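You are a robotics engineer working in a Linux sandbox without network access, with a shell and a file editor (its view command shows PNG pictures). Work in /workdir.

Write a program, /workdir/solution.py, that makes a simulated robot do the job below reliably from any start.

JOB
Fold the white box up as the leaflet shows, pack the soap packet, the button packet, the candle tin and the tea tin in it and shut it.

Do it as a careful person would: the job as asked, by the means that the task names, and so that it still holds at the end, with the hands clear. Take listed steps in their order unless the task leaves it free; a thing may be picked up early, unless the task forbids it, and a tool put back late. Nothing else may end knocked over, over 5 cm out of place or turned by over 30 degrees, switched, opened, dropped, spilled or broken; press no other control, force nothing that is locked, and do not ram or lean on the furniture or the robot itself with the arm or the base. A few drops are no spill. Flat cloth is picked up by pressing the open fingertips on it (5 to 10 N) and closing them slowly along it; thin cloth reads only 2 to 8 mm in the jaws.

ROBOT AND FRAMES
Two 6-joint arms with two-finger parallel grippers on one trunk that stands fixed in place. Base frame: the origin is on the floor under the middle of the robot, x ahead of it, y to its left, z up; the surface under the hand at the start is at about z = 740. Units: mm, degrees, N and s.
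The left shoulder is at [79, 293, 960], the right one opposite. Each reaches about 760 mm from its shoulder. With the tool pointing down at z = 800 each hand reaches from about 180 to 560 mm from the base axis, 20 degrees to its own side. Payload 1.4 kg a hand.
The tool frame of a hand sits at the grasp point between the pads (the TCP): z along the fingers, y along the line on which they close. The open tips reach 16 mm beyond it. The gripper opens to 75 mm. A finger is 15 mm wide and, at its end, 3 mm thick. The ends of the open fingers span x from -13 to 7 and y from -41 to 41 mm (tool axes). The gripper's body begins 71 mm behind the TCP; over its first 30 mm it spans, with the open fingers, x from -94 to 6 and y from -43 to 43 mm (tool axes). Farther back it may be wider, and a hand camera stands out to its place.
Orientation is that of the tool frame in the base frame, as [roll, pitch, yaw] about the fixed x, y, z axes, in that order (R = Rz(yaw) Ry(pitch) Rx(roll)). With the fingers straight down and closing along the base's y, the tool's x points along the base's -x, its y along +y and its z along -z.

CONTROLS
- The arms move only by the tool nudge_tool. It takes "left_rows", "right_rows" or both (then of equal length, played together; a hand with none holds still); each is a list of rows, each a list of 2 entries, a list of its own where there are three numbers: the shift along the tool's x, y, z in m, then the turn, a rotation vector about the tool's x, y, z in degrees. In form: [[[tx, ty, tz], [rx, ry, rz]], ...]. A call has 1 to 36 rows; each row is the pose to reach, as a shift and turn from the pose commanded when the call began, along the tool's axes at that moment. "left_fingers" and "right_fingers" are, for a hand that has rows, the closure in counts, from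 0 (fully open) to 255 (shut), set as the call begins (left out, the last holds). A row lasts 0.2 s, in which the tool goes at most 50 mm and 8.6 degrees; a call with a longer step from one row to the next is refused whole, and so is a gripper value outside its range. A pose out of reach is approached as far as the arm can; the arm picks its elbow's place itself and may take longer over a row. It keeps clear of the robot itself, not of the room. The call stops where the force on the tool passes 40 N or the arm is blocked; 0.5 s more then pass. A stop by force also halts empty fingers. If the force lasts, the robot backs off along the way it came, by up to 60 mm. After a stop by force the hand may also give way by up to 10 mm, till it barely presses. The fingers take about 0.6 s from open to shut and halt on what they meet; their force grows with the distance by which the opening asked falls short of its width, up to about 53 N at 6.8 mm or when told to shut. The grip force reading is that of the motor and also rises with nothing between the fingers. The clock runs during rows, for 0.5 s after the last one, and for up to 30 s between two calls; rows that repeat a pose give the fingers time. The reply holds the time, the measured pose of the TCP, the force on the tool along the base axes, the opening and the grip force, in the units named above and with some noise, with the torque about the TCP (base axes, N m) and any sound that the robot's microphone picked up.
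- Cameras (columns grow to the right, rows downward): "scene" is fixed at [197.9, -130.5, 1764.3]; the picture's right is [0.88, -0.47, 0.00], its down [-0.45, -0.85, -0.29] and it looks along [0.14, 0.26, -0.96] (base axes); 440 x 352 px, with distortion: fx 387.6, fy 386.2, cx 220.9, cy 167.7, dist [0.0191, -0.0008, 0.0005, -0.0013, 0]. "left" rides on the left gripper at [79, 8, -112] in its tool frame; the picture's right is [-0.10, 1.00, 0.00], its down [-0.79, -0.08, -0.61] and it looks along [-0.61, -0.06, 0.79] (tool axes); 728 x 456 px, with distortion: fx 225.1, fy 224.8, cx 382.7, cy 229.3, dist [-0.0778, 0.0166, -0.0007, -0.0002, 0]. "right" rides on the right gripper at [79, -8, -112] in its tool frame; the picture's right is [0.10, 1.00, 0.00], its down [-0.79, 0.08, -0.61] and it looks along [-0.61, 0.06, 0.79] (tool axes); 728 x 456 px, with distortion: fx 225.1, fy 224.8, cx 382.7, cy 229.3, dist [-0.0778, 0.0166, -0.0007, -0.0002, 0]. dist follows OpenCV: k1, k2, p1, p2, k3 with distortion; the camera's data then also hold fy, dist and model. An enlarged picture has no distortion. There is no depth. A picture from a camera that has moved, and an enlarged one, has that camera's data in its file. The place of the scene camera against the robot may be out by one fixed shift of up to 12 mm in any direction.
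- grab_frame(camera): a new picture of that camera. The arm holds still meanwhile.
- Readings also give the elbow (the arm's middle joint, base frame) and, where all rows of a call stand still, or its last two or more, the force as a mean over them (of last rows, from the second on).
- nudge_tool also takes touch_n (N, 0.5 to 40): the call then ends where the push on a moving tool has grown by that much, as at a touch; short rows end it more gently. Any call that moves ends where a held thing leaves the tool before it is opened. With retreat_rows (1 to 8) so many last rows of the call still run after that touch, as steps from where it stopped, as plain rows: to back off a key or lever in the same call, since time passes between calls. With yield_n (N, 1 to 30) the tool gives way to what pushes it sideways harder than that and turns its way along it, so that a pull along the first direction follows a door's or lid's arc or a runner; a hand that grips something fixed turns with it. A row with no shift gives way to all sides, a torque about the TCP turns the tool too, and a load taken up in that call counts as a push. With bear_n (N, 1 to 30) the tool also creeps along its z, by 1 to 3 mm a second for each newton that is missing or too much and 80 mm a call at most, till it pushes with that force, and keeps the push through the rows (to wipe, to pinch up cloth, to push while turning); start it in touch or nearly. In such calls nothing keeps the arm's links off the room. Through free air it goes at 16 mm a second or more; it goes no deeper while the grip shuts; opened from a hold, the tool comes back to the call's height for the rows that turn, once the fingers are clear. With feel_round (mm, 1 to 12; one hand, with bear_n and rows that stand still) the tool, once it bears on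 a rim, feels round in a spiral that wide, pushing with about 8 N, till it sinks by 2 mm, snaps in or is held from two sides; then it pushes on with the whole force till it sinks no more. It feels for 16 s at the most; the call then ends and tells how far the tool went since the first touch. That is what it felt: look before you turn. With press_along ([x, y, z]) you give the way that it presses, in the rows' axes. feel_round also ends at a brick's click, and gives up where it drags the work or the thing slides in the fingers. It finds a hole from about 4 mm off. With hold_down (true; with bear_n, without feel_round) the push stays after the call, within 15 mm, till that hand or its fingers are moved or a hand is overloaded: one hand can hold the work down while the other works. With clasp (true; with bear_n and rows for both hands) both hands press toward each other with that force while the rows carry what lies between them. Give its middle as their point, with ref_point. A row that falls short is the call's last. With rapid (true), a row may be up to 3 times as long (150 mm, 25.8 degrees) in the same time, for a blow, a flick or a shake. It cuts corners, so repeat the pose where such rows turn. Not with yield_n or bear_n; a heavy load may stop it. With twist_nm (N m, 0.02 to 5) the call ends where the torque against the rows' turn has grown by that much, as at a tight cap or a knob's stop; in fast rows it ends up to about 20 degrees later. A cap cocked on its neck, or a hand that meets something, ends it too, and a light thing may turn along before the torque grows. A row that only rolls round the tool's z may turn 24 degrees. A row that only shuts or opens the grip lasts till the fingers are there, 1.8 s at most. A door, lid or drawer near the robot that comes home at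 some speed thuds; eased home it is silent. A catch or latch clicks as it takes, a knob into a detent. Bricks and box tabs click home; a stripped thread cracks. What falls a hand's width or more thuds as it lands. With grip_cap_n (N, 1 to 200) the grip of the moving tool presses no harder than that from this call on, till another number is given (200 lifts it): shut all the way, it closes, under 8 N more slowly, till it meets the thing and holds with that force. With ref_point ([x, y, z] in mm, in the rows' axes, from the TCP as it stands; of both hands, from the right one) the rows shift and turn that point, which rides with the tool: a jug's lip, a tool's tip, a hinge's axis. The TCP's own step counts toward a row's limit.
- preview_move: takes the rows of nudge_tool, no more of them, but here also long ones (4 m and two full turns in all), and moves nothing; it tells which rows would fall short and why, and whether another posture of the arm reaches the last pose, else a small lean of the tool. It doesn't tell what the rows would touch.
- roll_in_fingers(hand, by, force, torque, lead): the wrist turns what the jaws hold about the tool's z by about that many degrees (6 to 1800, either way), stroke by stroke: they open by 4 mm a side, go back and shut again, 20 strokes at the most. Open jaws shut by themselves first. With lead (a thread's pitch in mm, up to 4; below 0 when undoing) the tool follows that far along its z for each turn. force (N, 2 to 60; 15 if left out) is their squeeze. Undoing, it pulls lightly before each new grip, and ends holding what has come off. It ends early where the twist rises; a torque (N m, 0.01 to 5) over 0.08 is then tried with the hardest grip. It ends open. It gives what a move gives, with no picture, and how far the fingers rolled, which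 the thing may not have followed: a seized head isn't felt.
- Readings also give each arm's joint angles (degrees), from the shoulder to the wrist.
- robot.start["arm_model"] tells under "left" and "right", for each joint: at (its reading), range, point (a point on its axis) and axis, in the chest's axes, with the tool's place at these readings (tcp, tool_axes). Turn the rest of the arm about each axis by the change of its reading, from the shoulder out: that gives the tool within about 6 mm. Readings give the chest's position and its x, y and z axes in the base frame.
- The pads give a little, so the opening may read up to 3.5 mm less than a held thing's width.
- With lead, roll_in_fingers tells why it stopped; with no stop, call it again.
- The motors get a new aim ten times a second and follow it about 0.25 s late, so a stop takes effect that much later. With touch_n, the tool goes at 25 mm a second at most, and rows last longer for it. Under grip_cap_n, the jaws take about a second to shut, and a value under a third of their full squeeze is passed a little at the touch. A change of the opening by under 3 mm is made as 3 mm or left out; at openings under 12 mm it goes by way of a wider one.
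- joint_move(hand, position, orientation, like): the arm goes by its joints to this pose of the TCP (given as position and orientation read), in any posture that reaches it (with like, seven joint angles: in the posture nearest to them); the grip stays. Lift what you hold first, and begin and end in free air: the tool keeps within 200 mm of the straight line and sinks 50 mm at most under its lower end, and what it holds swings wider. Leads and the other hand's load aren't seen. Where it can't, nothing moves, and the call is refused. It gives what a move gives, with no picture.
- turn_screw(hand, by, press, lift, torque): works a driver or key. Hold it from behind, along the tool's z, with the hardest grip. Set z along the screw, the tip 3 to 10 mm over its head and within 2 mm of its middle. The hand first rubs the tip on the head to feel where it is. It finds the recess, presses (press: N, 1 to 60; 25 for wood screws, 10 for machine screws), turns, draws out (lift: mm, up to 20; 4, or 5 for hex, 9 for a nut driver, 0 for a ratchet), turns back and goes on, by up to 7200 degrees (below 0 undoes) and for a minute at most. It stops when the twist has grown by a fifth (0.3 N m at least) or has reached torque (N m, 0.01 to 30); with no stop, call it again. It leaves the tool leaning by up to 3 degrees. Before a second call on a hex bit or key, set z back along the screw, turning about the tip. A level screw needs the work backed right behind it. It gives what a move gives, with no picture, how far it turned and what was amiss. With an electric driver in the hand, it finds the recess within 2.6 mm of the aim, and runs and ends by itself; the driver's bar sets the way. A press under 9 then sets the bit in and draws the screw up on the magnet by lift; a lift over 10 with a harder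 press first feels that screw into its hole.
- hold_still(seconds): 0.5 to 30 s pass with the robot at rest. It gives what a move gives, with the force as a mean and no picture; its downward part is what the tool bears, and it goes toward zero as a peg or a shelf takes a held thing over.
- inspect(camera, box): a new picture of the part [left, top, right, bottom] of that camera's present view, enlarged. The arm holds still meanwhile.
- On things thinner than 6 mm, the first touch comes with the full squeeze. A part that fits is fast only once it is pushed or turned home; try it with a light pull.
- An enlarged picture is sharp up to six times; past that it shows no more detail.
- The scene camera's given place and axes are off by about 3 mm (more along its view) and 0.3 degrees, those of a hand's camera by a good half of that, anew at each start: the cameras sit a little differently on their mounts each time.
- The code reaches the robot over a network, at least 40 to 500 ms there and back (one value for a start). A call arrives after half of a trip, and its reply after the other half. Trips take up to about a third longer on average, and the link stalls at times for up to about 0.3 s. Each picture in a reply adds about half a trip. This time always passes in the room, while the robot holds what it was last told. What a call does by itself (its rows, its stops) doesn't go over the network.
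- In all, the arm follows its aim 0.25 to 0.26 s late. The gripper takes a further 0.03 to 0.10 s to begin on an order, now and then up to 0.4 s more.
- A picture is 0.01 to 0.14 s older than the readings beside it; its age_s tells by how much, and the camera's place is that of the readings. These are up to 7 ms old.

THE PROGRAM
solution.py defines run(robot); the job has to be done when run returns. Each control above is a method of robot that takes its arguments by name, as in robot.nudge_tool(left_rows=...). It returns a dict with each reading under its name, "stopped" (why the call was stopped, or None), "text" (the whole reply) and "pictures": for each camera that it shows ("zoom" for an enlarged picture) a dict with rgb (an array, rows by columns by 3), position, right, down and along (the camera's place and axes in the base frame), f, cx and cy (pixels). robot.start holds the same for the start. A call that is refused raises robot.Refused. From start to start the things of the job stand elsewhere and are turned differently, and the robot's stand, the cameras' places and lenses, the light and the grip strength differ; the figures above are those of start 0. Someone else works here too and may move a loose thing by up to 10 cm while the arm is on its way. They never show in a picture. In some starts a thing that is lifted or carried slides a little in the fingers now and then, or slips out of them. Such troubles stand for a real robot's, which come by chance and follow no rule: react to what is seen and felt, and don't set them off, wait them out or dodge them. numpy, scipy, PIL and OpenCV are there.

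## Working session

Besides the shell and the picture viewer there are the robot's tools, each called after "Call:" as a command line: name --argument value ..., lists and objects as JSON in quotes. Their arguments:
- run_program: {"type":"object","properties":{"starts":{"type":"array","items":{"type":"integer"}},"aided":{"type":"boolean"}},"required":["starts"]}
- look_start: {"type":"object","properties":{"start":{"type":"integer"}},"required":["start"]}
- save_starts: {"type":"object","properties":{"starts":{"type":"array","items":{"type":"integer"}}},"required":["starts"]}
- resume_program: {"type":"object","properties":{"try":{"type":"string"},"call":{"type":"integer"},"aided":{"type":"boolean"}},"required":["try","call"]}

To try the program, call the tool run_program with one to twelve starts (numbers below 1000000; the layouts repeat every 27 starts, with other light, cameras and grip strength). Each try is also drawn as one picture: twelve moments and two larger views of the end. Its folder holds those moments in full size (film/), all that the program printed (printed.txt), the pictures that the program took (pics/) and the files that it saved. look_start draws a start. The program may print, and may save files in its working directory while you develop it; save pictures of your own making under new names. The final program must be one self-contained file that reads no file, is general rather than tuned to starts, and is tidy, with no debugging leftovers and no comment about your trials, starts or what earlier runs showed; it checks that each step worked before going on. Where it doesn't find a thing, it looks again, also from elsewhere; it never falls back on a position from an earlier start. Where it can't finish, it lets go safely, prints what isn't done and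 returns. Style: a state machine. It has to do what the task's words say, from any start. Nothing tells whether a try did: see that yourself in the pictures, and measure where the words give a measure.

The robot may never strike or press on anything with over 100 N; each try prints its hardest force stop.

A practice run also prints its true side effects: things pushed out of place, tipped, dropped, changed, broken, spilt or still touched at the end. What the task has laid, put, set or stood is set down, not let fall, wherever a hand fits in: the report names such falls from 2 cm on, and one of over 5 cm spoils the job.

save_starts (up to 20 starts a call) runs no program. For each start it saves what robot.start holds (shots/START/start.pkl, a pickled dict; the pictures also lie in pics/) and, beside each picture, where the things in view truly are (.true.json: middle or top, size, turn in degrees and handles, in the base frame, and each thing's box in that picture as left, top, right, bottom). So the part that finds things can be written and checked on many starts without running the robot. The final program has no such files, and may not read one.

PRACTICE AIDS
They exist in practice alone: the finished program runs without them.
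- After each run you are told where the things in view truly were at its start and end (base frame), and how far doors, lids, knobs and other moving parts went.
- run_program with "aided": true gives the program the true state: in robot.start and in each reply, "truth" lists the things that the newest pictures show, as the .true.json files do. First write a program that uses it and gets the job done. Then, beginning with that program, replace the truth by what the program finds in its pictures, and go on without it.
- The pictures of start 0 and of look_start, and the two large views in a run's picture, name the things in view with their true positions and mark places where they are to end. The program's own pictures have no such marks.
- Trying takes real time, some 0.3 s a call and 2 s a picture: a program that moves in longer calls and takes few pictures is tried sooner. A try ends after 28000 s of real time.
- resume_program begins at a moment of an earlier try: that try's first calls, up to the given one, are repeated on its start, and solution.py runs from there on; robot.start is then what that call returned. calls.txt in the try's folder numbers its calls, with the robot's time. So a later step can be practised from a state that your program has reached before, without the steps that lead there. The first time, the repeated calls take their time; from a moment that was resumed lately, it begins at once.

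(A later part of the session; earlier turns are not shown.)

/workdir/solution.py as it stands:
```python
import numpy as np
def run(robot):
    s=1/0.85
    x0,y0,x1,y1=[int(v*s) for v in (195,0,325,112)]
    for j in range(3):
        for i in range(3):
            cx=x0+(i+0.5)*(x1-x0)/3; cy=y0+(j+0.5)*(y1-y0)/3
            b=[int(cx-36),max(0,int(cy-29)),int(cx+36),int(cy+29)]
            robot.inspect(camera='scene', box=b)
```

```bash
mkdir -p /workdir/src /workdir/exp /workdir/tools; cd /workdir
cat > src/base0.py <<'E'
import numpy as np, cv2, pickle
from scipy.spatial.transform import Rotation as Rot
np.set_printoptions(precision=1,suppress=True,linewidth=170)
def pose(p,R):
    T=np.eye(4); T[:3,:3]=R; T[:3,3]=p; return T
def rot(ax,deg): 
    ax=np.array({'x':[1,0,0],'y':[0,1,0],'z':[0,0,1]}[ax] if isinstance(ax,str) else ax,float)
    return Rot.from_rotvec(np.radians(deg)*ax/np.linalg.norm(ax)).as_matrix()
DOWN=np.diag([-1.,1,-1])
def read(r,h): return pose(r[h+'_position'],Rot.from_euler('xyz',r[h+'_orientation'],degrees=True).as_matrix())
def rv(R): return np.degrees(Rot.from_matrix(R).as_rotvec())
def between(A,B,t):
    return pose(A[:3,3]+t*(B[:3,3]-A[:3,3]),A[:3,:3]@Rot.from_rotvec(np.radians(rv(A[:3,:3].T@B[:3,:3]))*t).as_matrix())
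class Rig:
    def __init__(s,robot):
        s.robot=robot; s.r=robot.start; s.cmd={h:read(s.r,h) for h in('left','right')}; s.log=[]
    def line(s,A,B,mm=30,deg=7):
        n=int(max(1,np.ceil(np.linalg.norm(B[:3,3]-A[:3,3])/mm),np.ceil(np.linalg.norm(rv(A[:3,:3].T@B[:3,:3]))/deg)))
        return [between(A,B,(i+1)/n) for i in range(n)]
    def go(s,left=None,right=None,mm=30,deg=7,**kw):
        P={}
        for h,W in (('left',left),('right',right)):
            if W is None: continue
            if not isinstance(W,list): W=[W]
            A=s.cmd[h]; P[h]=[]
            for B in W: P[h]+=s.line(A,B,mm,deg); A=B
        n=max(len(v) for v in P.values())
        for h in P: P[h]+=[P[h][-1]]*(n-len(P[h]))
        for i in range(0,n,36):
            a={}
            for h in P:
                I=np.linalg.inv(s.cmd[h])
                a[h+'_rows']=[[((I@T)[:3,3]/1000).tolist(),rv((I@T)[:3,:3]).tolist()] for T in P[h][i:i+36]]
            s.r=s.robot.nudge_tool(**a,**kw)
            for h in P: s.cmd[h]=P[h][i:i+36][-1]
            s.log.append(dict(cmd=dict(s.cmd),r={k:v for k,v in s.r.items() if k!='pictures'}))
            if s.r['stopped']:
                print('STOP',s.r['stopped'])
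                for h in P: s.cmd[h]=read(s.r,h)
                break
        for h in P:
            T=read(s.r,h); print(h,'cmd',s.cmd[h][:3,3],'err',T[:3,3]-s.cmd[h][:3,3],rv(T[:3,:3]@s.cmd[h][:3,:3].T),'F',s.r[h+'_wrist_force'],'q',s.r[h+'_joint angles'])
        return s.r
    def scene_zoom(s,P,half):
        c=s.robot.start['pictures']['scene']; d=np.array(P)-c['position']; z=d@c['along']
        x,y=c['cx']+c['f']*(d@c['right'])/z,c['cy']+c['f']*(d@c['down'])/z; k=half*c['f']/z
        b=[max(0,x-k*1.25),max(0,y-k),min(440,x+k*1.25),min(352,y+k)]
        return s.robot.inspect(camera='scene',box=[int(v) for v in b])
E
cat > exp/e1.py <<'E'
def run(robot):
    g=Rig(robot)
    a=np.radians(-15); U=np.array([np.cos(a),np.sin(a),0]); V=np.array([-np.sin(a),np.cos(a),0]); C=np.array([333,57,743.])
    for u in (-110,60,220):
        for v in (-70,70):
            g.scene_zoom(C+u*U+v*V,110)
    # gripper views: right hand level above the blank, pointing to +y
    P=np.array([400,90,930.])
    g.go(right=pose([380,-150,980],DOWN))
    R0=rot('x',90)@DOWN
    for roll in (0,45,90,-45,-90):
        g.go(right=pose(P,R0@rot('z',roll)))
        g.scene_zoom(P+[0,-70,0],130)
    g.go(right=pose(P,R0@rot('z',-90)),right_fingers=255)
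    g.go(right=pose(P,R0@rot('z',0)))
    g.scene_zoom(P+[0,-70,0],130)
    g.scene_zoom(P+[0,-20,0],60)
    robot.grab_frame(camera='right')
    robot.inspect(camera='right',box=[300,150,470,290])
    pickle.dump(g.log,open('log.pkl','wb'))
E
cat src/base0.py exp/e1.py > solution.py
```

```text
(no output)
```

Call:
run_program --starts '[4]' --aided true

```text
start 4: the program ran to its end; ended at 21 s after 23 calls; force stops 0; side effects: none; picture: runs/006_start4/film.png
truly, at the start (base frame, mm): white box middle [333.0, 57.0, 741.0], turned -105.0 degrees; soap packet middle [459.0, 326.0, 749.0], turned -109.0 degrees; white box inside top [335.0, 56.0, 743.0], turned -105.0 degrees; button packet middle [454.0, -188.0, 749.0], turned 85.0 degrees; candle tin middle [373.0, 277.0, 750.0], turned -14.0 degrees; tea tin middle [278.0, -173.0, 750.0], turned 154.0 degrees; orange t-shirt middle [431.0, -481.0, 766.0], its own corners (two of the hem, then the upper outer ends) [[451.0, -481.0, 741.0], [395.0, -443.0, 741.0], [360.0, -419.0, 745.0], [522.0, -519.0, 741.0]], the middle of its top edge [382.0, -377.0, 741.0], 24% lying open; white box left front ear middle [272.0, 197.0, 741.0], turned to -0.0 degrees (shut 90.0, open 0.0); white box left side middle [364.0, 173.0, 741.0], turned to 0.0 degrees (shut 90.0, open 0.0)
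truly, at the end (base frame, mm): white box middle [333.0, 57.0, 741.0], turned -105.0 degrees; soap packet middle [459.0, 326.0, 749.0], turned -109.0 degrees; white box inside top [335.0, 56.0, 743.0], turned -105.0 degrees; button packet middle [454.0, -188.0, 749.0], turned 85.0 degrees; candle tin middle [373.0, 277.0, 750.0], turned -14.0 degrees; tea tin middle [278.0, -173.0, 750.0], turned 154.0 degrees; white box back wall middle [423.0, 33.0, 741.0], turned to -0.0 degrees (shut 90.0, open 0.0); white box left back ear middle [453.0, 149.0, 741.0], turned to 0.0 degrees (shut 90.0, open 0.0); white box left side middle [364.0, 173.0, 741.0], turned to 0.0 degrees (shut 90.0, open 0.0); white box lid middle [507.0, 10.0, 741.0], turned to -0.0 degrees (shut 90.0, open 0.0); white box left lid wing middle [538.0, 115.0, 741.0], turned to 0.0 degrees (shut 90.0, open 0.0); white box front wall middle [243.0, 81.0, 741.0], turned to -0.0 degrees (shut 90.0, open 0.0); white box left front ear middle [272.0, 197.0, 741.0], turned to -0.0 degrees (shut 90.0, open 0.0); white box right back ear middle [391.0, -83.0, 741.0], turned to 0.0 degrees (shut 90.0, open 0.0); white box right side middle [302.0, -59.0, 741.0], turned to 0.0 degrees (shut 90.0, open 0.0); white box wall top middle [217.0, 88.0, 741.0], turned to -0.0 degrees (shut 90.0, open 0.0)
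truly, parts that move: white box left front ear turns from 90 (shut) to 0 (open) degrees: -0 at the start, -0 to -0 on the way, -0 at the end; white box left side turns from 90 (shut) to 0 (open) degrees: 0 at the start, 0 to 0 on the way, 0 at the end; white box right back ear turns from 90 (shut) to 0 (open) degrees: 0 at the start, 0 to 0 on the way, 0 at the end; white box right lid wing turns from 90 (shut) to 0 (open) degrees: 0 at the start, 0 to 0 on the way, 0 at the end; white box right side turns from 90 (shut) to 0 (open) degrees: 0 at the start, 0 to 0 on the way, 0 at the end; white box back wall turns from 90 (shut) to 0 (open) degrees: -0 at the start, -0 to -0 on the way, -0 at the end; white box right front ear turns from 90 (shut) to 0 (open) degrees: -0 at the start, -0 to -0 on the way, -0 at the end; white box lid turns from 90 (shut) to 0 (open) degrees: -0 at the start, -0 to -0 on the way, -0 at the end
right cmd [ 380. -150.  980.] err [-1.6 -1.8 -1. ] [ 0.1 -0.1  0.1] F [-3.9, -1.2, -2.2] q [22.2, 27.1, 0.0, 71.2, 81.6, 89.9, 22.1]
right cmd [400.  90. 930.] err [ 0.4 -2.7 -0.5] [-0.5  0.2 -0.3] F [-3.3, -1.5, 0.9] q [29.9, 48.6, 0.0, 108.6, -66.1, 30.2, 89.3]
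right cmd [400.  90. 930.] err [ 0.5 -1.9 -3.9] [ -2.2 -14.    0.4] F [1.0, 0.4, -1.4] q [30.3, 51.1, 0.0, 109.1, -65.7, 30.2, 117.1]
right cmd [400.  90. 930.] err [ 0.6 -1.4 -2.9] [ -3.1 -56.5   2. ] F [-0.7, -0.6, -0.4] q [30.3, 50.0, 0.0, 109.3, -62.3, 30.2, 117.5]
right cmd [400.  90. 930.] err [ 1.4 -2.1 -2.9] [ -3.  -56.1   2. ] F [-0.9, -1.2, -2.7] q [33.9, 33.3, 0.0, 119.9, -57.0, 33.7, -16.3]
right cmd [400.  90. 930.] err [ 1.9 -0.7  2.9] [ -2.8 -56.6   1.7] F [0.5, -1.5, -2.1] q [36.3, 33.0, 0.0, 126.6, -64.3, 36.2, -61.0]
right cmd [400.  90. 930.] err [ 1.5 -0.8  2.4] [ -2.7 -56.7   1.7] F [-0.1, 0.0, -0.4] q [36.3, 33.1, 0.0, 126.7, -64.5, 36.2, -60.9]
right cmd [400.  90. 930.] err [-0.5 -1.2  0.5] [ -2.9 -56.8   2. ] F [-0.6, 0.7, 2.0] q [31.7, 37.7, 0.0, 112.6, -53.9, 31.5, 27.7]
```

```bash
cd /workdir; ls runs/006_start4 runs/006_start4/pics | tr '\n' ' '; cat > tools/mont.py <<'E'
import sys,cv2,numpy as np,glob
# usage: mont.py cols scale files...
cols=int(sys.argv[1]); sc=float(sys.argv[2]); fs=sys.argv[3:]
ims=[]
for f in fs:
    im=cv2.imread(f).astype(np.float32); im=np.clip(255*(im/np.percentile(im,99.5))**0.7,0,255).astype(np.uint8)
    im=cv2.resize(im,None,fx=sc,fy=sc,interpolation=cv2.INTER_AREA if sc<1 else cv2.INTER_CUBIC)
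    cv2.putText(im,f.split('/')[-1][:-4],(3,14),0,0.5,(0,255,255),1); ims.append(im)
h=max(i.shape[0] for i in ims); w=max(i.shape[1] for i in ims)
out=np.zeros((h*((len(ims)+cols-1)//cols),w*cols,3),np.uint8)
for k,i in enumerate(ims): out[k//cols*h:k//cols*h+i.shape[0],k%cols*w:k%cols*w+i.shape[1]]=i
cv2.imwrite('/workdir/pics/m.png',out)
E
python3 tools/mont.py 4 1.0 $(ls runs/006_start4/pics/*.png | tail -9 | grep -v _right)
```

```text
runs/006_start4: calls.txt film film.png log.pkl pics printed.txt solution.py  runs/006_start4/pics: 000_left.json 000_left.png 000_right.json 000_right.png 000_scene.json 000_scene.png 001_zoom.json 001_zoom.png 002_zoom.json 002_zoom.png 003_zoom.json 003_zoom.png 004_zoom.json 004_zoom.png 005_zoom.json 005_zoom.png 006_zoom.json 006_zoom.png 010_zoom.json 010_zoom.png 012_zoom.json 012_zoom.png 014_zoom.json 014_zoom.png 017_zoom.json 017_zoom.png 019_zoom.json 019_zoom.png 023_zoom.json 023_zoom.png 024_zoom.json 024_zoom.png 025_right.json 025_right.png 026_zoom.json 026_zoom.png 
```

View /workdir/pics/m.png

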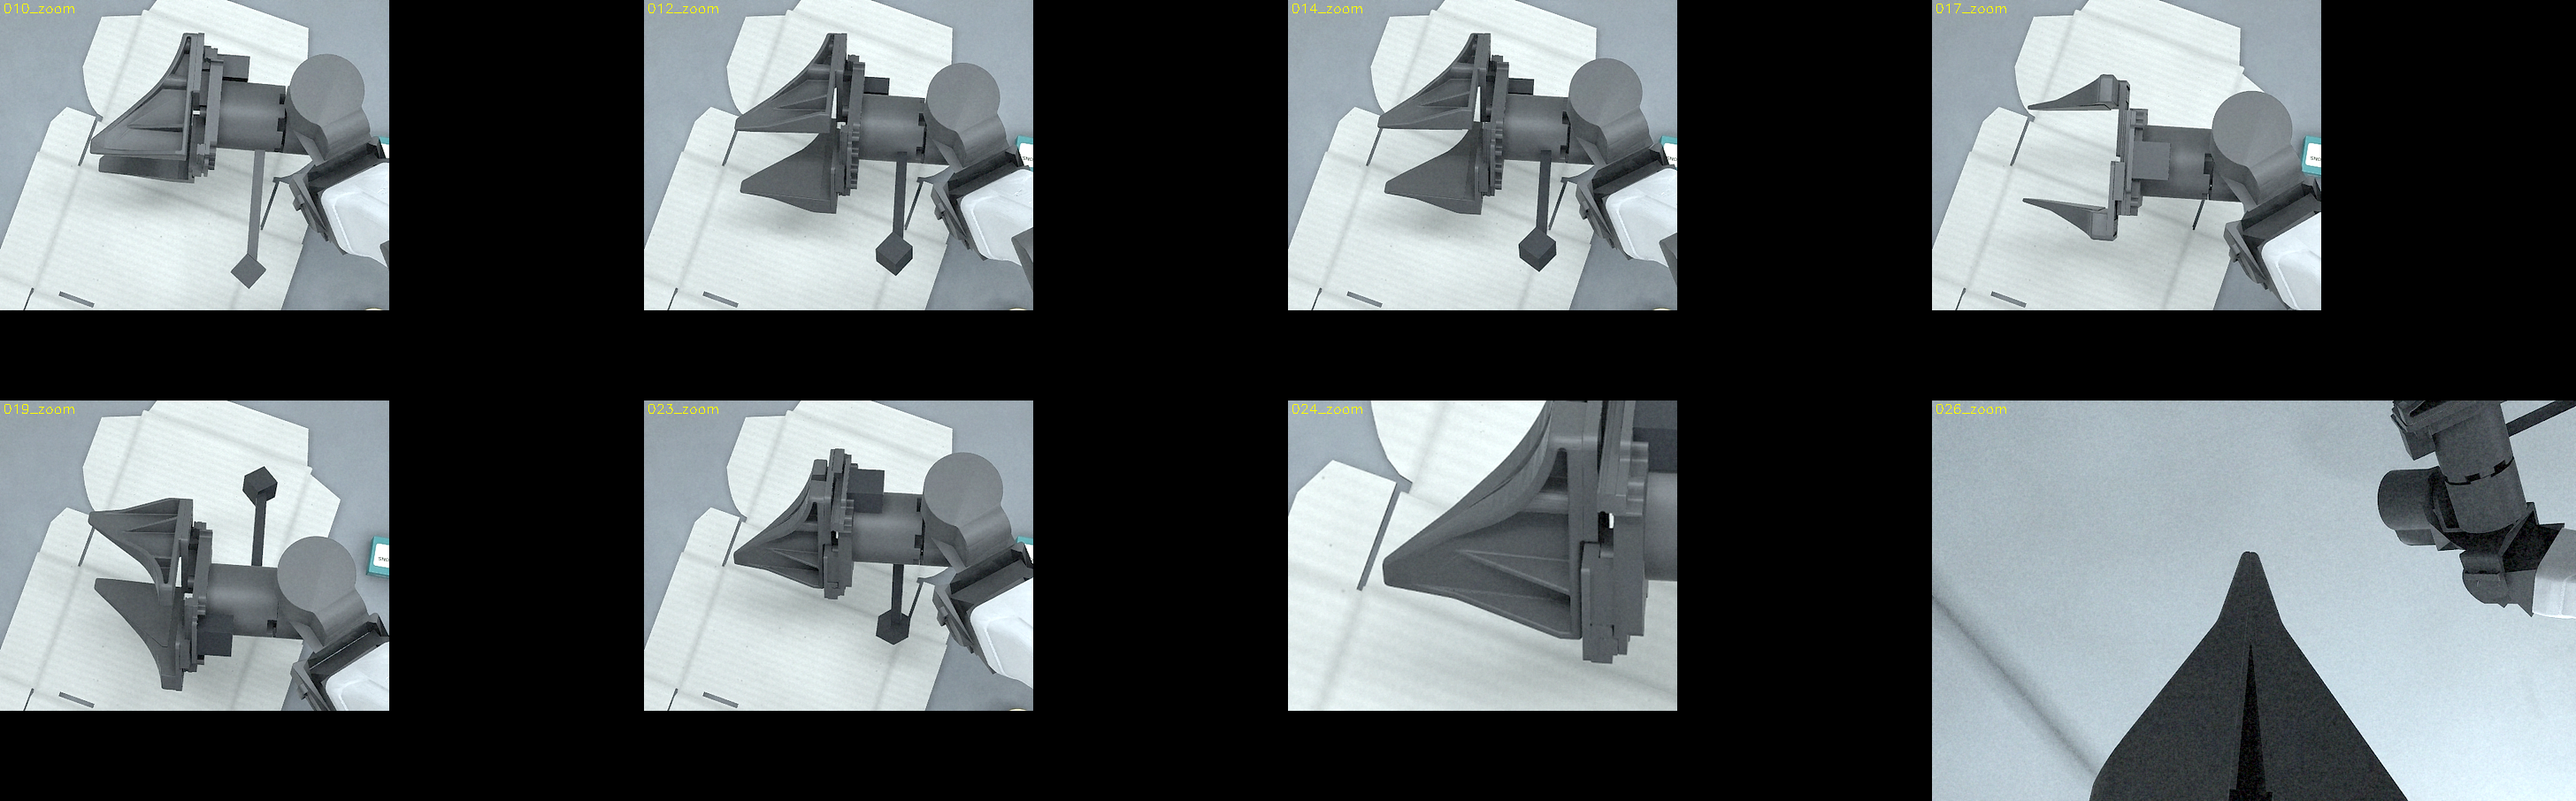

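```bash
cd /workdir; cat > /tmp/g.py <<'E'
import cv2,numpy as np,json,pickle,sys
sys.path.insert(0,'src')
from base0 import *
d='runs/006_start4/'
log=pickle.load(open(d+'log.pkl','rb'))
def sample(name,P):
    j=json.load(open(d+'pics/'+name+'.json')); im=cv2.imread(d+'pics/'+name+'.png')
    D=P-np.array(j['position']); z=D@j['along']
    x=j['cx']+j['f']*(D@j['right'])/z; y=j['cy']+j['f']*(D@j['down'])/z
    o=cv2.remap(im,x.astype(np.float32),y.astype(np.float32),cv2.INTER_CUBIC)
    return o,(x>1)&(y>1)&(x<im.shape[1]-2)&(y<im.shape[0]-2)
def grid(o,a0,b0,s,step):
    o=cv2.convertScaleAbs(o,alpha=2.2); g=o.copy()
    for a in range(-400,400,step):
        x=int((a-a0)*s); cv2.line(g,(x,0),(x,o.shape[0]),(0,0,255),1)
        y=int((a-b0)*s); cv2.line(g,(0,y),(o.shape[1],y),(0,0,255),1)
    o=cv2.addWeighted(o,0.75,g,0.25,0)
    for a in range(-400,400,step*2):
        cv2.putText(o,str(a),(int((a-a0)*s),12),0,0.4,(255,0,0),1); cv2.putText(o,str(a),(0,int((a-b0)*s)),0,0.4,(255,0,0),1)
    return o
s=4
rs=[l['r'] for l in log]
print([(r['right_joint angles'][-1]) for r in rs])
T=read(rs[1],'right')
Z,X=np.meshgrid(np.arange(-190,30,1/s),np.arange(-110,110,1/s))
P=T[:3,3]+X[...,None]*T[:3,0]+Z[...,None]*T[:3,2]+(38*np.sign(T[2,1]))*T[:3,1]
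a=grid(sample('010_zoom',P)[0],-190,-110,s,10)
T=read([r for r in rs if abs(r['right_joint angles'][-1]+16.3)<0.5][0],'right')
P=T[:3,3]+X[...,None]*T[:3,1]+Z[...,None]*T[:3,2]
b=grid(sample('017_zoom',P)[0],-190,-110,s,10)
cv2.imwrite('pics/m1.png',np.hstack([a,b]))
s=3.5
a=np.radians(-15); U=np.array([np.cos(a),np.sin(a),0]); V=np.array([-np.sin(a),np.cos(a),0]); C=np.array([333,57,743.])
u,v=np.meshgrid(np.arange(-200,310,1/s),np.arange(-165,165,1/s))
P=C+u[...,None]*U+v[...,None]*V
acc=0;w=0
for i in range(1,7):
    o,m=sample(f'00{i}_zoom',P); acc=acc+o*m[...,None].astype(float); w=w+m
o=(acc/np.maximum(w,1)[...,None]).astype(np.uint8)
cv2.imwrite('pics/blank_raw.png',o)
cv2.imwrite('pics/m2.png',grid(o,-200,-165,s,10))
E
python3 /tmp/g.py
```

```text
[22.1, 89.3, 117.1, 117.5, -16.3, -61.0, -60.9, 27.7]
```

View /workdir/pics/m1.png

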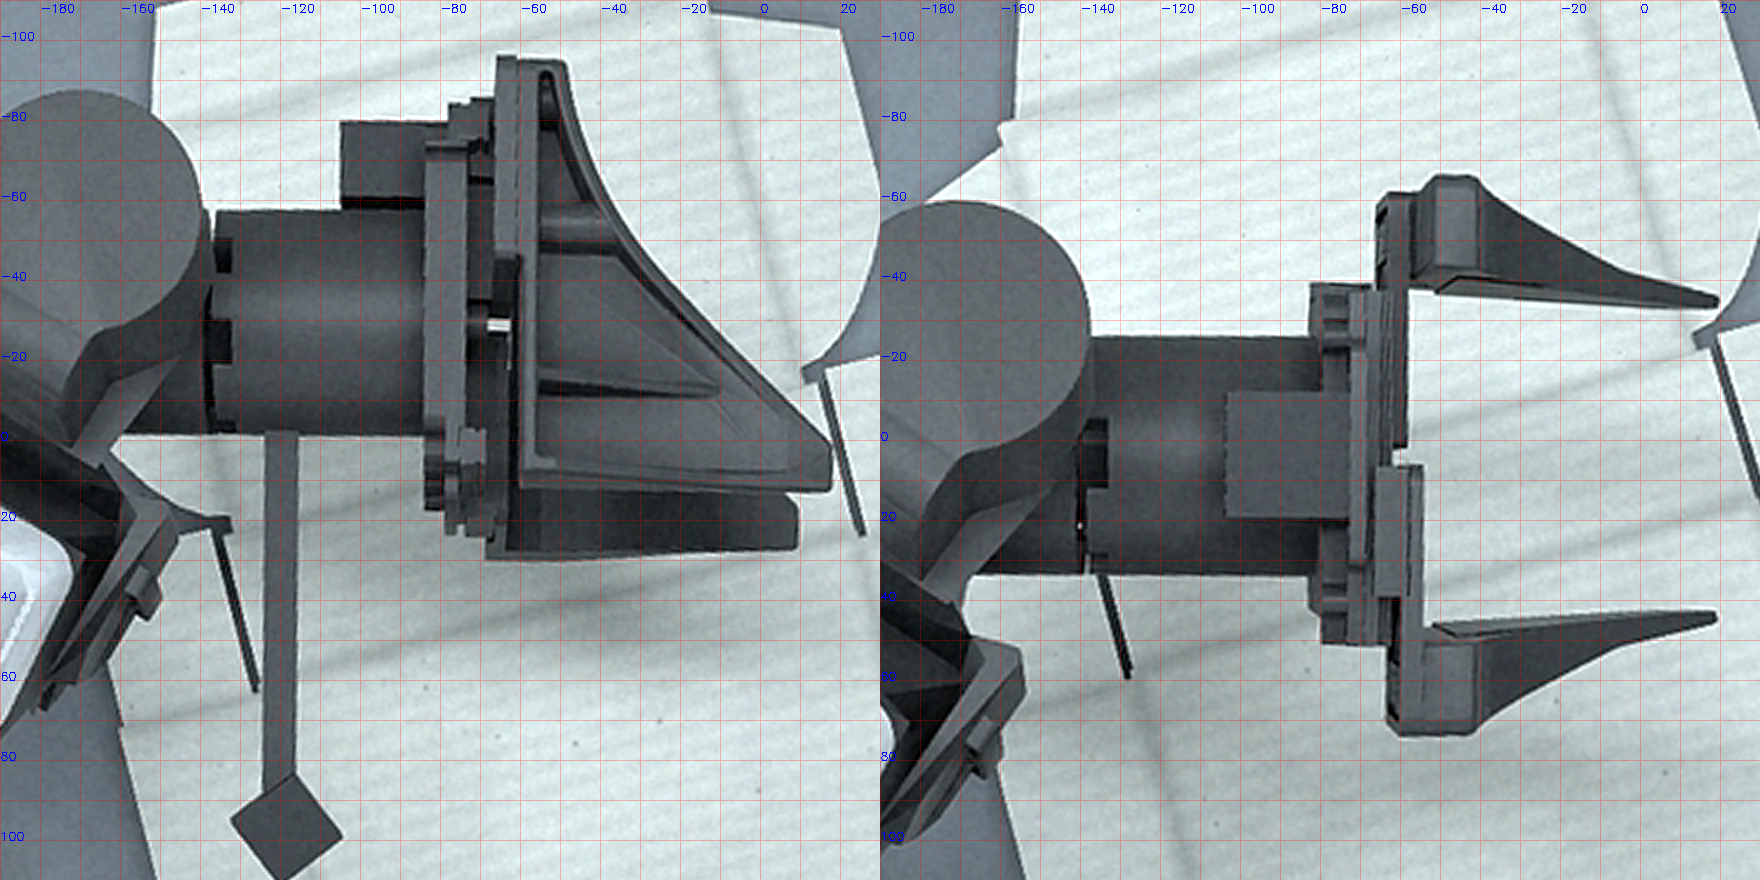

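View /workdir/pics/m2.png

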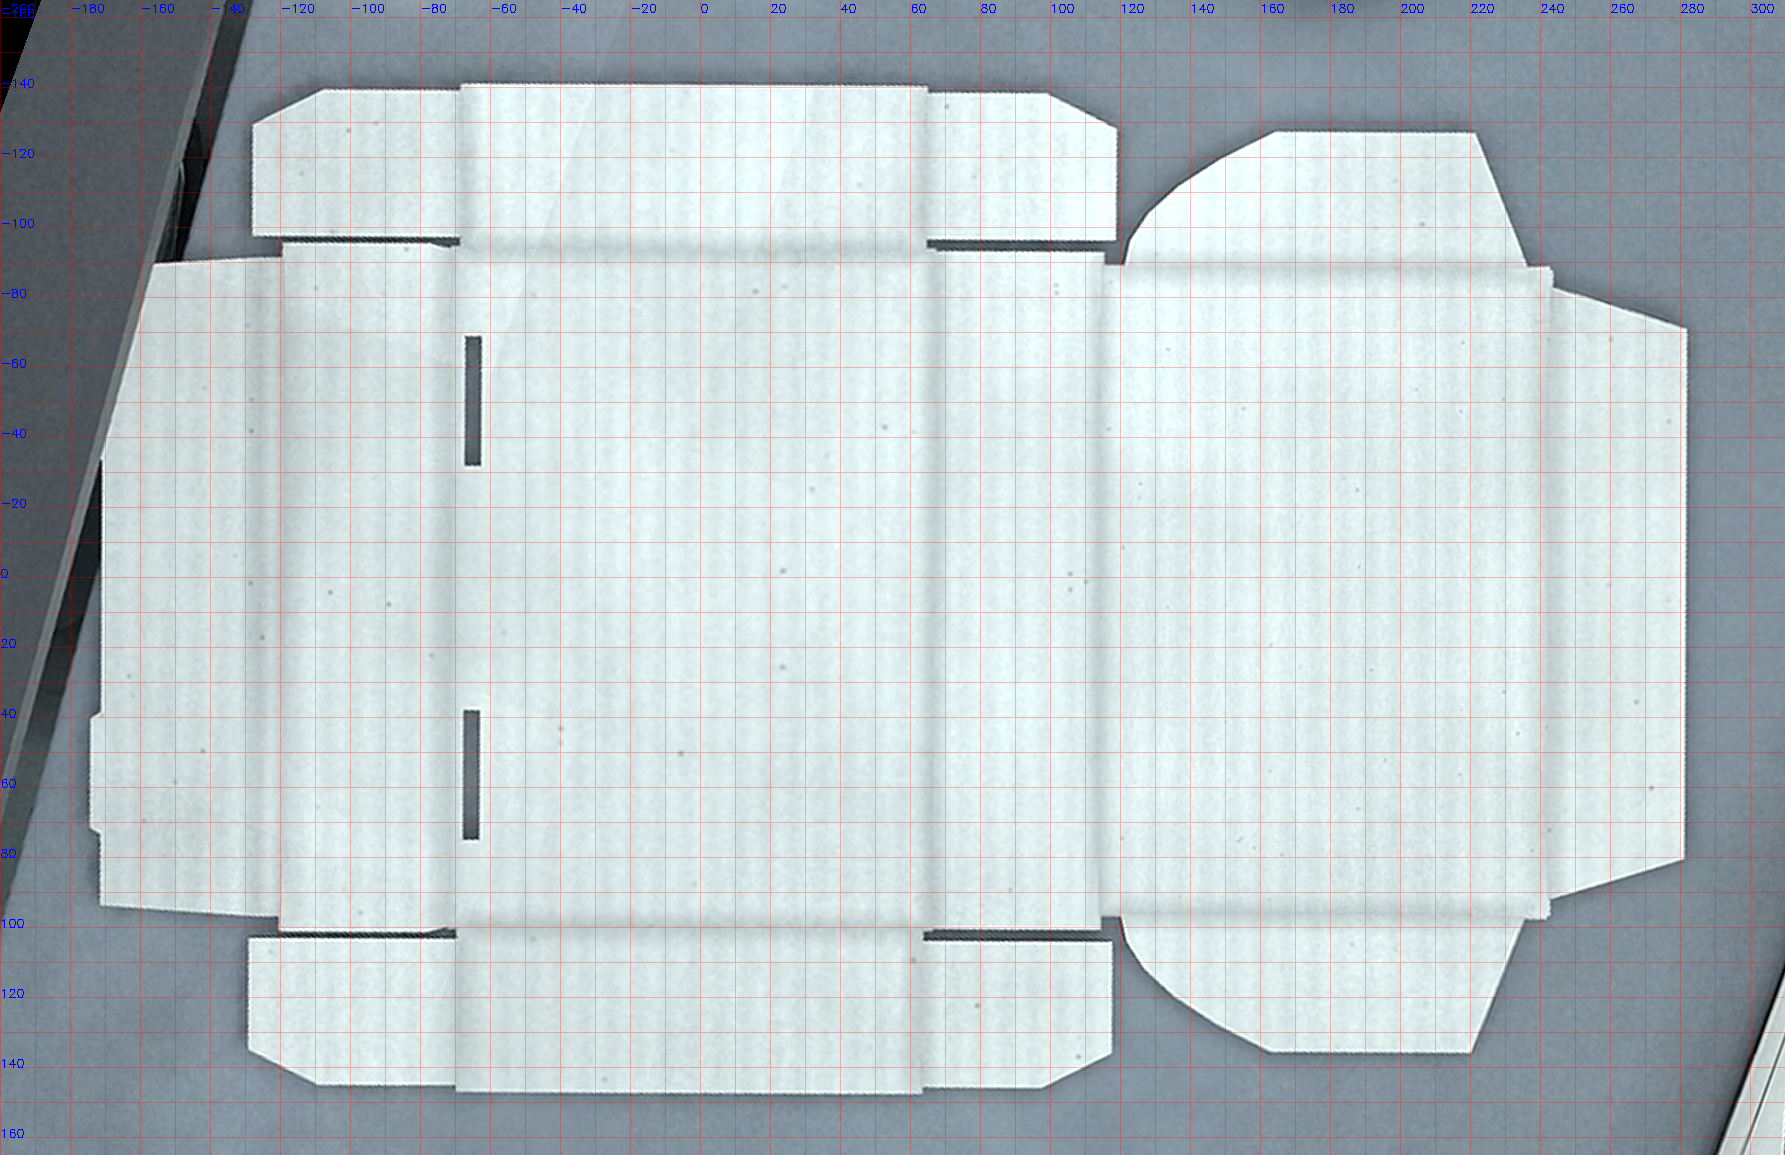

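```bash
cd /workdir
cat > /tmp/k.py <<'E'
import sys,pickle; sys.path.insert(0,'src')
from base0 import *
np.set_printoptions(precision=2)
st=pickle.load(open('shots/4/start.pkl','rb')); log=pickle.load(open('runs/006_start4/log.pkl','rb'))
m=st['arm_model']['right']
def fk(m,q):
    T=np.eye(4)
    for a,p,ax,qi in zip(m['at'],m['point'],m['axis'],q):
        if not np.any(ax): continue
        R=rot(ax,qi-a); T=T@pose(np.array(p)-R@p,R)
    return pose([0,0,960],np.eye(3))@T@pose(m['tcp'],np.array(m['tool_axes']).T)
for l in log:
    T=fk(m,l['r']['right_joint angles']); Tr=read(l['r'],'right')
    print(T[:3,3]-Tr[:3,3],rv(T[:3,:3]@Tr[:3,:3].T))
for s in (0,4,9):
  st=pickle.load(open(f'shots/{s}/start.pkl','rb'))
  for h in ('left','right'):
    m=st['arm_model'][h]; q0=[0,0,0,90,0,90,0]; T=np.eye(4); out=[]
    for a,p,ax,qi in zip(m['at'],m['point'],m['axis'],q0):
        if not np.any(ax): continue
        out.append(((T@np.r_[p,1])[:3].round(1).tolist(),(T[:3,:3]@ax).round(3).tolist()))
        R=rot(ax,qi-a); T=T@pose(np.array(p)-R@p,R)
    if s!=9: print(h,out,fk(m,q0)[:3].round(3).tolist())
E
python3 /tmp/k.py
```

```text
[ 0.23  0.07 -0.33] [0.03 0.04 0.  ]
[-0.08 -0.28 -0.19] [-0.05  0.05  0.  ]
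[ 0.1   0.21 -0.11] [-0.03 -0.04  0.04]
[ 0.5  -0.08 -0.19] [-0.01  0.08 -0.03]
[0.15 0.11 1.  ] [ 0.07 -0.07  0.  ]
[-0.24  0.05 -0.14] [-0.03 -0.08  0.09]
[-0.15 -0.06 -0.45] [-0.03  0.12 -0.01]
[-0.04  0.11  0.75] [ 0.01  0.01 -0.03]
left [([60.0, 300.0, -40.9], [0.0, 0.0, -1.0]), ([80.0, 300.0, 0.0], [0.0, 1.0, 0.0]), ([80.0, 299.9, 264.0], [0.0, 1.0, 0.0]), ([325.0, 300.0, 324.0], [0.0, 1.0, -0.0]), ([399.0, 300.0, 363.5], [-0.0, 0.0, 1.0]), ([434.3, 300.0, 324.0], [-1.0, 0.0, -0.0])] [[0.0, 0.0, 1.0, 565.249], [-0.0, 1.0, -0.0, 299.952], [-1.0, -0.0, 0.0, 1239.973]]
right [([60.0, -300.0, -40.9], [0.0, 0.0, 1.0]), ([79.9, -300.0, 0.0], [0.0, 1.0, 0.0]), ([80.0, -300.0, 264.0], [0.0, 1.0, -0.0]), ([325.0, -299.9, 324.0], [0.0, 1.0, -0.0]), ([399.1, -300.0, 363.5], [-0.0, 0.0, -1.0]), ([434.3, -300.0, 324.0], [1.0, -0.0, -0.0])] [[-0.0, 0.0, 1.0, 565.389], [-0.0, 1.0, -0.0, -299.97], [-1.0, -0.0, -0.0, 1239.943]]
left [([60.0, 300.0, -40.9], [0.0, 0.0, -1.0]), ([80.0, 300.0, 0.0], [0.0, 1.0, 0.0]), ([80.0, 300.0, 264.0], [0.0, 1.0, 0.0]), ([325.0, 300.0, 324.0], [0.0, 1.0, 0.0]), ([398.9, 300.0, 363.5], [-0.0, 0.0, 1.0]), ([434.3, 300.0, 324.0], [-1.0, 0.0, -0.0])] [[0.0, 0.0, 1.0, 565.271], [-0.0, 1.0, -0.0, 299.938], [-1.0, -0.0, 0.0, 1240.029]]
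right [([60.0, -300.0, -40.9], [0.0, 0.0, 1.0]), ([80.0, -300.0, 0.0], [-0.0, 1.0, 0.0]), ([80.0, -300.0, 264.0], [-0.0, 1.0, -0.0]), ([324.9, -299.9, 324.0], [-0.0, 1.0, -0.0]), ([399.0, -300.0, 363.6], [0.0, 0.0, -1.0]), ([434.2, -300.0, 324.1], [1.0, 0.0, 0.0])] [[0.0, -0.0, 1.0, 565.295], [0.0, 1.0, 0.0, -299.93], [-1.0, 0.0, 0.0, 1240.095]]
```

```bash
cd /workdir; cat > src/geom.py <<'E'
import numpy as np
import cv2
from scipy.spatial.transform import Rotation

HANDS = ('left', 'right')
SIDE = {'left': 1.0, 'right': -1.0}
X, Y, Z = np.eye(3)
DOWN = np.diag([-1.0, 1.0, -1.0])       # fingers straight down, closing along y


# ---------------------------------------------------------------- geometry

def unit(v):
    v = np.asarray(v, float)
    return v / np.linalg.norm(v)


def turn(vector):
    """Rotation matrix of a rotation vector in degrees."""
    return cv2.Rodrigues(np.radians(np.asarray(vector, float)))[0]


def turn_of(R):
    """Rotation vector in degrees of a rotation matrix."""
    return np.degrees(Rotation.from_matrix(R[:3, :3]).as_rotvec())


def pose(p, R=np.eye(3)):
    T = np.eye(4)
    T[:3, :3], T[:3, 3] = R, p
    return T


def inverse(T):
    return pose(-T[:3, :3].T @ T[:3, 3], T[:3, :3].T)


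def apply(T, points):
    return np.asarray(points, float) @ T[:3, :3].T + T[:3, 3]


def about(point, vector):
    """The motion that turns about a point by a rotation vector."""
    R = turn(vector)
    return pose(point - R @ np.asarray(point, float), R)


def blend(A, B, t):
    return pose(A[:3, 3] + t * (B[:3, 3] - A[:3, 3]), turn(t * turn_of(B[:3, :3] @ A[:3, :3].T)) @ A[:3, :3])


def difference(A, B):
    """Shift (mm) and turn (degrees) that lead from pose B to pose A."""
    return np.r_[A[:3, 3] - B[:3, 3], turn_of(A[:3, :3] @ B[:3, :3].T)]


def moved(T, d):
    return pose(T[:3, 3] + d[:3], turn(d[3:]) @ T[:3, :3])


def wrap(angle):
    return (angle + 180.0) % 360.0 - 180.0


class Kinematics:
    """The six joints of one arm."""

    def __init__(self, start, hand):
        model = start['arm_model'][hand]
        self.used = [i for i, axis in enumerate(model['axis']) if np.any(axis)]
        chest = pose(np.round(start['chest position']), np.array(start['chest axes']).T)
        self.at = np.array(model['at'])[self.used]
        self.low, self.high = np.array(model['range'])[self.used].T
        self.points = apply(chest, np.array(model['point'])[self.used])
        self.axes = np.array([unit(chest[:3, :3] @ model['axis'][i]) for i in self.used])
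        self.tool = chest @ pose(model['tcp'], Rotation.from_matrix(np.array(model['tool_axes']).T).as_matrix())

    def chain(self, q):
        """Tool pose, and point and axis of every joint."""
        T, points, axes = np.eye(4), [], []
        for point, axis, angle in zip(self.points, self.axes, q - self.at):
            points.append(apply(T, point))
            axes.append(T[:3, :3] @ axis)
            T = T @ about(point, axis * angle)
        return T @ self.tool, np.array(points), np.array(axes)

    def jacobian(self, q):
        """Tool pose, and its shift (mm) and turn (degrees) for a degree of each joint."""
        T, points, axes = self.chain(q)
        return T, np.vstack([np.radians(np.cross(axes, T[:3, 3] - points)).T, axes.T])

    def solve(self, goal, q):
        """Joint angles for a pose, found from q on, and the room (degrees) left to the nearest joint's end."""
        q = np.array(q, float)
        weight = np.array([1, 1, 1, 3, 3, 3.0])
        for _ in range(40):
            T, J = self.jacobian(q)
            error = difference(goal, T) * weight
            if np.abs(error).max() < 0.02:
                return q, min((q - self.low).min(), (self.high - q).min())
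            J = J * weight[:, None]
            step = np.linalg.solve(J.T @ J + 0.01 * np.eye(6), J.T @ error)
            q += step * min(1.0, 20.0 / np.abs(step).max())
        return q, -99.0
E
cat > exp/e2.py <<'E'
def run(robot):
    g=Rig(robot); rng=np.random.default_rng(1)
    K={h:Kinematics(robot.start,h) for h in HANDS}
    b=[t for t in robot.start['truth'] if t['name']=='white box'][0]; C=np.array(b['centre'])
    park={h:pose([300,330*SIDE[h],980],DOWN) for h in HANDS}
    g.go(left=park['left'],right=park['right'])
    data=[]
    for h in HANDS:
        s=SIDE[h]; n=0
        while n<16:
            R=turn([0,0,rng.uniform(-70,70)-s*20])@turn([rng.uniform(-35,35),rng.uniform(-40,15),0])@DOWN
            p=C+[rng.uniform(-130,170),s*rng.uniform(-50,140),rng.uniform(60,170)]
            T=pose(p,R); q=np.array(g.r[h+'_joint angles'])[K[h].used]; ok=True
            cam=apply(T,[79,0,-112]); d=R@np.array([-0.61,0,0.79]); 
            if d[2]>-0.4: continue
            hit=cam+d*(741-cam[2])/d[2]
            if np.linalg.norm(hit-C-[90,0,0])>130 or cam[0]<200: continue
            for W in g.line(g.cmd[h],T):
                q,m=K[h].solve(W,q); ok&=m>4
            if not ok: continue
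            g.go(**{h:T}); n+=1
            r=robot.grab_frame(camera=h)
            data.append(dict(h=h,cmd=T,r=g.r,pic=r['pictures'][h]))
        g.go(**{h:park[h]})
    print(r['text'],r.keys())
    pickle.dump((robot.start,data),open('data.pkl','wb'))
E
sed -e 's/^def pose(p,R):/def pose_old(p,R):/' -e 's/^def read(r,h): return pose(/def read(r,h): return pose(/' src/base0.py | sed 's/print(h,.cmd.*$/pass/' > /tmp/b0.py; cat src/geom.py /tmp/b0.py exp/e2.py > solution.py
```

```text
(no output)
```

Call:
run_program --starts '[15,16]' --aided true

```text
start 15: the program ran to its end; ended at 81 s after 67 calls; force stops 0; side effects: none; picture: runs/007_start15/film.png
truly, at the start (base frame, mm): white box middle [381.0, 0.0, 741.0], turned -88.0 degrees; soap packet middle [276.0, 214.0, 749.0], turned -37.0 degrees; white box inside top [383.0, 0.0, 743.0], turned -88.0 degrees; button packet middle [330.0, -209.0, 749.0], turned 109.0 degrees; candle tin middle [496.0, 213.0, 750.0], turned 119.0 degrees; tea tin middle [511.0, -285.0, 750.0], turned -165.0 degrees; white box right front ear middle [290.0, -123.0, 741.0], turned to -0.0 degrees (shut 90.0, open 0.0); white box left side middle [378.0, 120.0, 741.0], turned to 0.0 degrees (shut 90.0, open 0.0); white box right side middle [385.0, -120.0, 741.0], turned to 0.0 degrees (shut 90.0, open 0.0); white box left front ear middle [283.0, 117.0, 741.0], turned to -0.0 degrees (shut 90.0, open 0.0); white box front wall middle [289.0, -3.0, 741.0], turned to -0.0 degrees (shut 90.0, open 0.0); white box left back ear middle [470.0, 123.0, 741.0], turned to 0.0 degrees (shut 90.0, open 0.0); white box wall top middle [262.0, -4.0, 741.0], turned to -0.0 degrees (shut 90.0, open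 0.0); white box inner wall middle [235.0, -4.0, 741.0], turned to -0.0 degrees (shut 90.0, open 0.0); white box right back ear middle [477.0, -117.0, 741.0], turned to 0.0 degrees (shut 90.0, open 0.0); white box back wall middle [474.0, 3.0, 741.0], turned to -0.0 degrees (shut 90.0, open 0.0)
truly, at the end (base frame, mm): white box middle [381.0, 0.0, 741.0], turned -88.0 degrees; soap packet middle [276.0, 214.0, 749.0], turned -37.0 degrees; white box inside top [383.0, 0.0, 743.0], turned -88.0 degrees; button packet middle [330.0, -209.0, 749.0], turned 109.0 degrees; candle tin middle [496.0, 213.0, 750.0], turned 119.0 degrees; tea tin middle [511.0, -285.0, 750.0], turned -165.0 degrees; white box right front ear middle [290.0, -123.0, 741.0], turned to -0.0 degrees (shut 90.0, open 0.0); white box left front ear middle [283.0, 117.0, 741.0], turned to -0.0 degrees (shut 90.0, open 0.0); white box left side middle [378.0, 120.0, 741.0], turned to 0.0 degrees (shut 90.0, open 0.0); white box right side middle [385.0, -120.0, 741.0], turned to 0.0 degrees (shut 90.0, open 0.0); white box left back ear middle [470.0, 123.0, 741.0], turned to 0.0 degrees (shut 90.0, open 0.0); white box right back ear middle [477.0, -117.0, 741.0], turned to 0.0 degrees (shut 90.0, open 0.0); orange t-shirt middle [481.0, -581.0, 766.0], its own corners (two of the hem, then the upper outer ends) [[501.0, -581.0, 741.0], [445.0, -543.0, 741.0], [410.0, -519.0, 745.0], [572.0, -619.0, 741.0]], the middle of its top edge [432.0, -477.0, 741.0], 24% lying open; white box front wall middle [289.0, -3.0, 741.0], turned to -0.0 degrees (shut 90.0, open 0.0); white box wall top middle [262.0, -4.0, 741.0], turned to -0.0 degrees (shut 90.0, open 0.0); white box inner wall middle [235.0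, -4.0, 741.0], turned to -0.0 degrees (shut 90.0, open 0.0)
truly, parts that move: white box right front ear turns from 90 (shut) to 0 (open) degrees: -0 at the start, -0 to -0 on the way, -0 at the end; white box left side turns from 90 (shut) to 0 (open) degrees: 0 at the start, 0 to 0 on the way, 0 at the end; white box right side turns from 90 (shut) to 0 (open) degrees: 0 at the start, 0 to 0 on the way, 0 at the end; white box left front ear turns from 90 (shut) to 0 (open) degrees: -0 at the start, -0 to -0 on the way, -0 at the end; white box front wall turns from 90 (shut) to 0 (open) degrees: -0 at the start, -0 to -0 on the way, -0 at the end; white box left back ear turns from 90 (shut) to 0 (open) degrees: 0 at the start, 0 to 0 on the way, 0 at the end; white box wall top turns from 90 (shut) to 0 (open) degrees: -0 at the start, -0 to -0 on the way, -0 at the end; white box inner wall turns from 90 (shut) to 0 (open) degrees: -0 at the start, -0 to -0 on the way, -0 at the end
taken dict_keys(['stopped', 'text', 'taken', 'truth', 'pictures'])

start 16: the program ran to its end; ended at 94 s after 67 calls; force stops 0; side effects: none; picture: runs/007_start16/film.png
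truly, at the start (base frame, mm): white box middle [410.0, -14.0, 741.0], turned -90.0 degrees; soap packet middle [286.0, 251.0, 749.0], turned 163.0 degrees; white box inside top [412.0, -14.0, 743.0], turned -90.0 degrees; button packet middle [383.0, -380.0, 749.0], turned -162.0 degrees; candle tin middle [529.0, 279.0, 750.0], turned 177.0 degrees; tea tin middle [344.0, -254.0, 750.0], turned 95.0 degrees; white box right front ear middle [315.0, -134.0, 741.0], turned to -0.0 degrees (shut 90.0, open 0.0); white box left front ear middle [316.0, 106.0, 741.0], turned to -0.0 degrees (shut 90.0, open 0.0); white box right side middle [410.0, -134.0, 741.0], turned to 0.0 degrees (shut 90.0, open 0.0); white box left side middle [411.0, 106.0, 741.0], turned to 0.0 degrees (shut 90.0, open 0.0); white box left back ear middle [503.0, 106.0, 741.0], turned to 0.0 degrees (shut 90.0, open 0.0); white box right back ear middle [502.0, -134.0, 741.0], turned to 0.0 degrees (shut 90.0, open 0.0); white box front wall middle [318.0, -14.0, 741.0], turned to -0.0 degrees (shut 90.0, open 0.0); white box wall top middle [291.0, -14.0, 741.0], turned to -0.0 degrees (shut 90.0, open 0.0); white box inner wall middle [264.0, -14.0, 741.0], turned to -0.0 degrees (shut 90.0, open 0.0); white box back wall middle [503.0, -14.0, 741.0], turned to -0.0 degrees (shut 90.0, open 0.0)
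truly, at the end (base frame, mm): white box middle [410.0, -14.0, 741.0], turned -90.0 degrees; soap packet middle [286.0, 251.0, 749.0], turned 163.0 degrees; white box inside top [412.0, -14.0, 743.0], turned -90.0 degrees; button packet middle [383.0, -380.0, 749.0], turned -162.0 degrees; candle tin middle [529.0, 279.0, 750.0], turned 177.0 degrees; tea tin middle [344.0, -254.0, 750.0], turned 95.0 degrees; white box right front ear middle [315.0, -134.0, 741.0], turned to -0.0 degrees (shut 90.0, open 0.0); white box left front ear middle [316.0, 106.0, 741.0], turned to -0.0 degrees (shut 90.0, open 0.0); white box right side middle [410.0, -134.0, 741.0], turned to 0.0 degrees (shut 90.0, open 0.0); white box left side middle [411.0, 106.0, 741.0], turned to 0.0 degrees (shut 90.0, open 0.0); white box right back ear middle [502.0, -134.0, 741.0], turned to 0.0 degrees (shut 90.0, open 0.0); orange t-shirt middle [481.0, -581.0, 766.0], its own corners (two of the hem, then the upper outer ends) [[501.0, -581.0, 741.0], [445.0, -543.0, 741.0], [410.0, -519.0, 745.0], [572.0, -619.0, 741.0]], the middle of its top edge [432.0, -477.0, 741.0], 24% lying open; white box left back ear middle [503.0, 106.0, 741.0], turned to 0.0 degrees (shut 90.0, open 0.0); white box wall top middle [291.0, -14.0, 741.0], turned to -0.0 degrees (shut 90.0, open 0.0); white box front wall middle [318.0, -14.0, 741.0], turned to -0.0 degrees (shut 90.0, open 0.0); white box inner wall middle [264.0, -14.0, 741.0], turned to -0.0 degrees (shut 90.0, open 0.0)
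truly, parts that move: white box right front ear turns from 90 (shut) to 0 (open) degrees: -0 at the start, -0 to -0 on the way, -0 at the end; white box left front ear turns from 90 (shut) to 0 (open) degrees: -0 at the start, -0 to -0 on the way, -0 at the end; white box right side turns from 90 (shut) to 0 (open) degrees: 0 at the start, 0 to 0 on the way, 0 at the end; white box left side turns from 90 (shut) to 0 (open) degrees: 0 at the start, 0 to 0 on the way, 0 at the end; white box left back ear turns from 90 (shut) to 0 (open) degrees: 0 at the start, 0 to 0 on the way, 0 at the end; white box right back ear turns from 90 (shut) to 0 (open) degrees: 0 at the start, 0 to 0 on the way, 0 at the end; white box front wall turns from 90 (shut) to 0 (open) degrees: -0 at the start, -0 to -0 on the way, -0 at the end; white box wall top turns from 90 (shut) to 0 (open) degrees: -0 at the start, -0 to -0 on the way, -0 at the end
taken dict_keys(['stopped', 'text', 'taken', 'truth', 'pictures'])
```

```bash
cd /workdir; python3 tools/mont.py 3 0.8 $(ls runs/007_start15/pics/*.png | sed -n '4,9p'); cat runs/007_start15/printed.txt | head -5
```

```text
taken dict_keys(['stopped', 'text', 'taken', 'truth', 'pictures'])
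```

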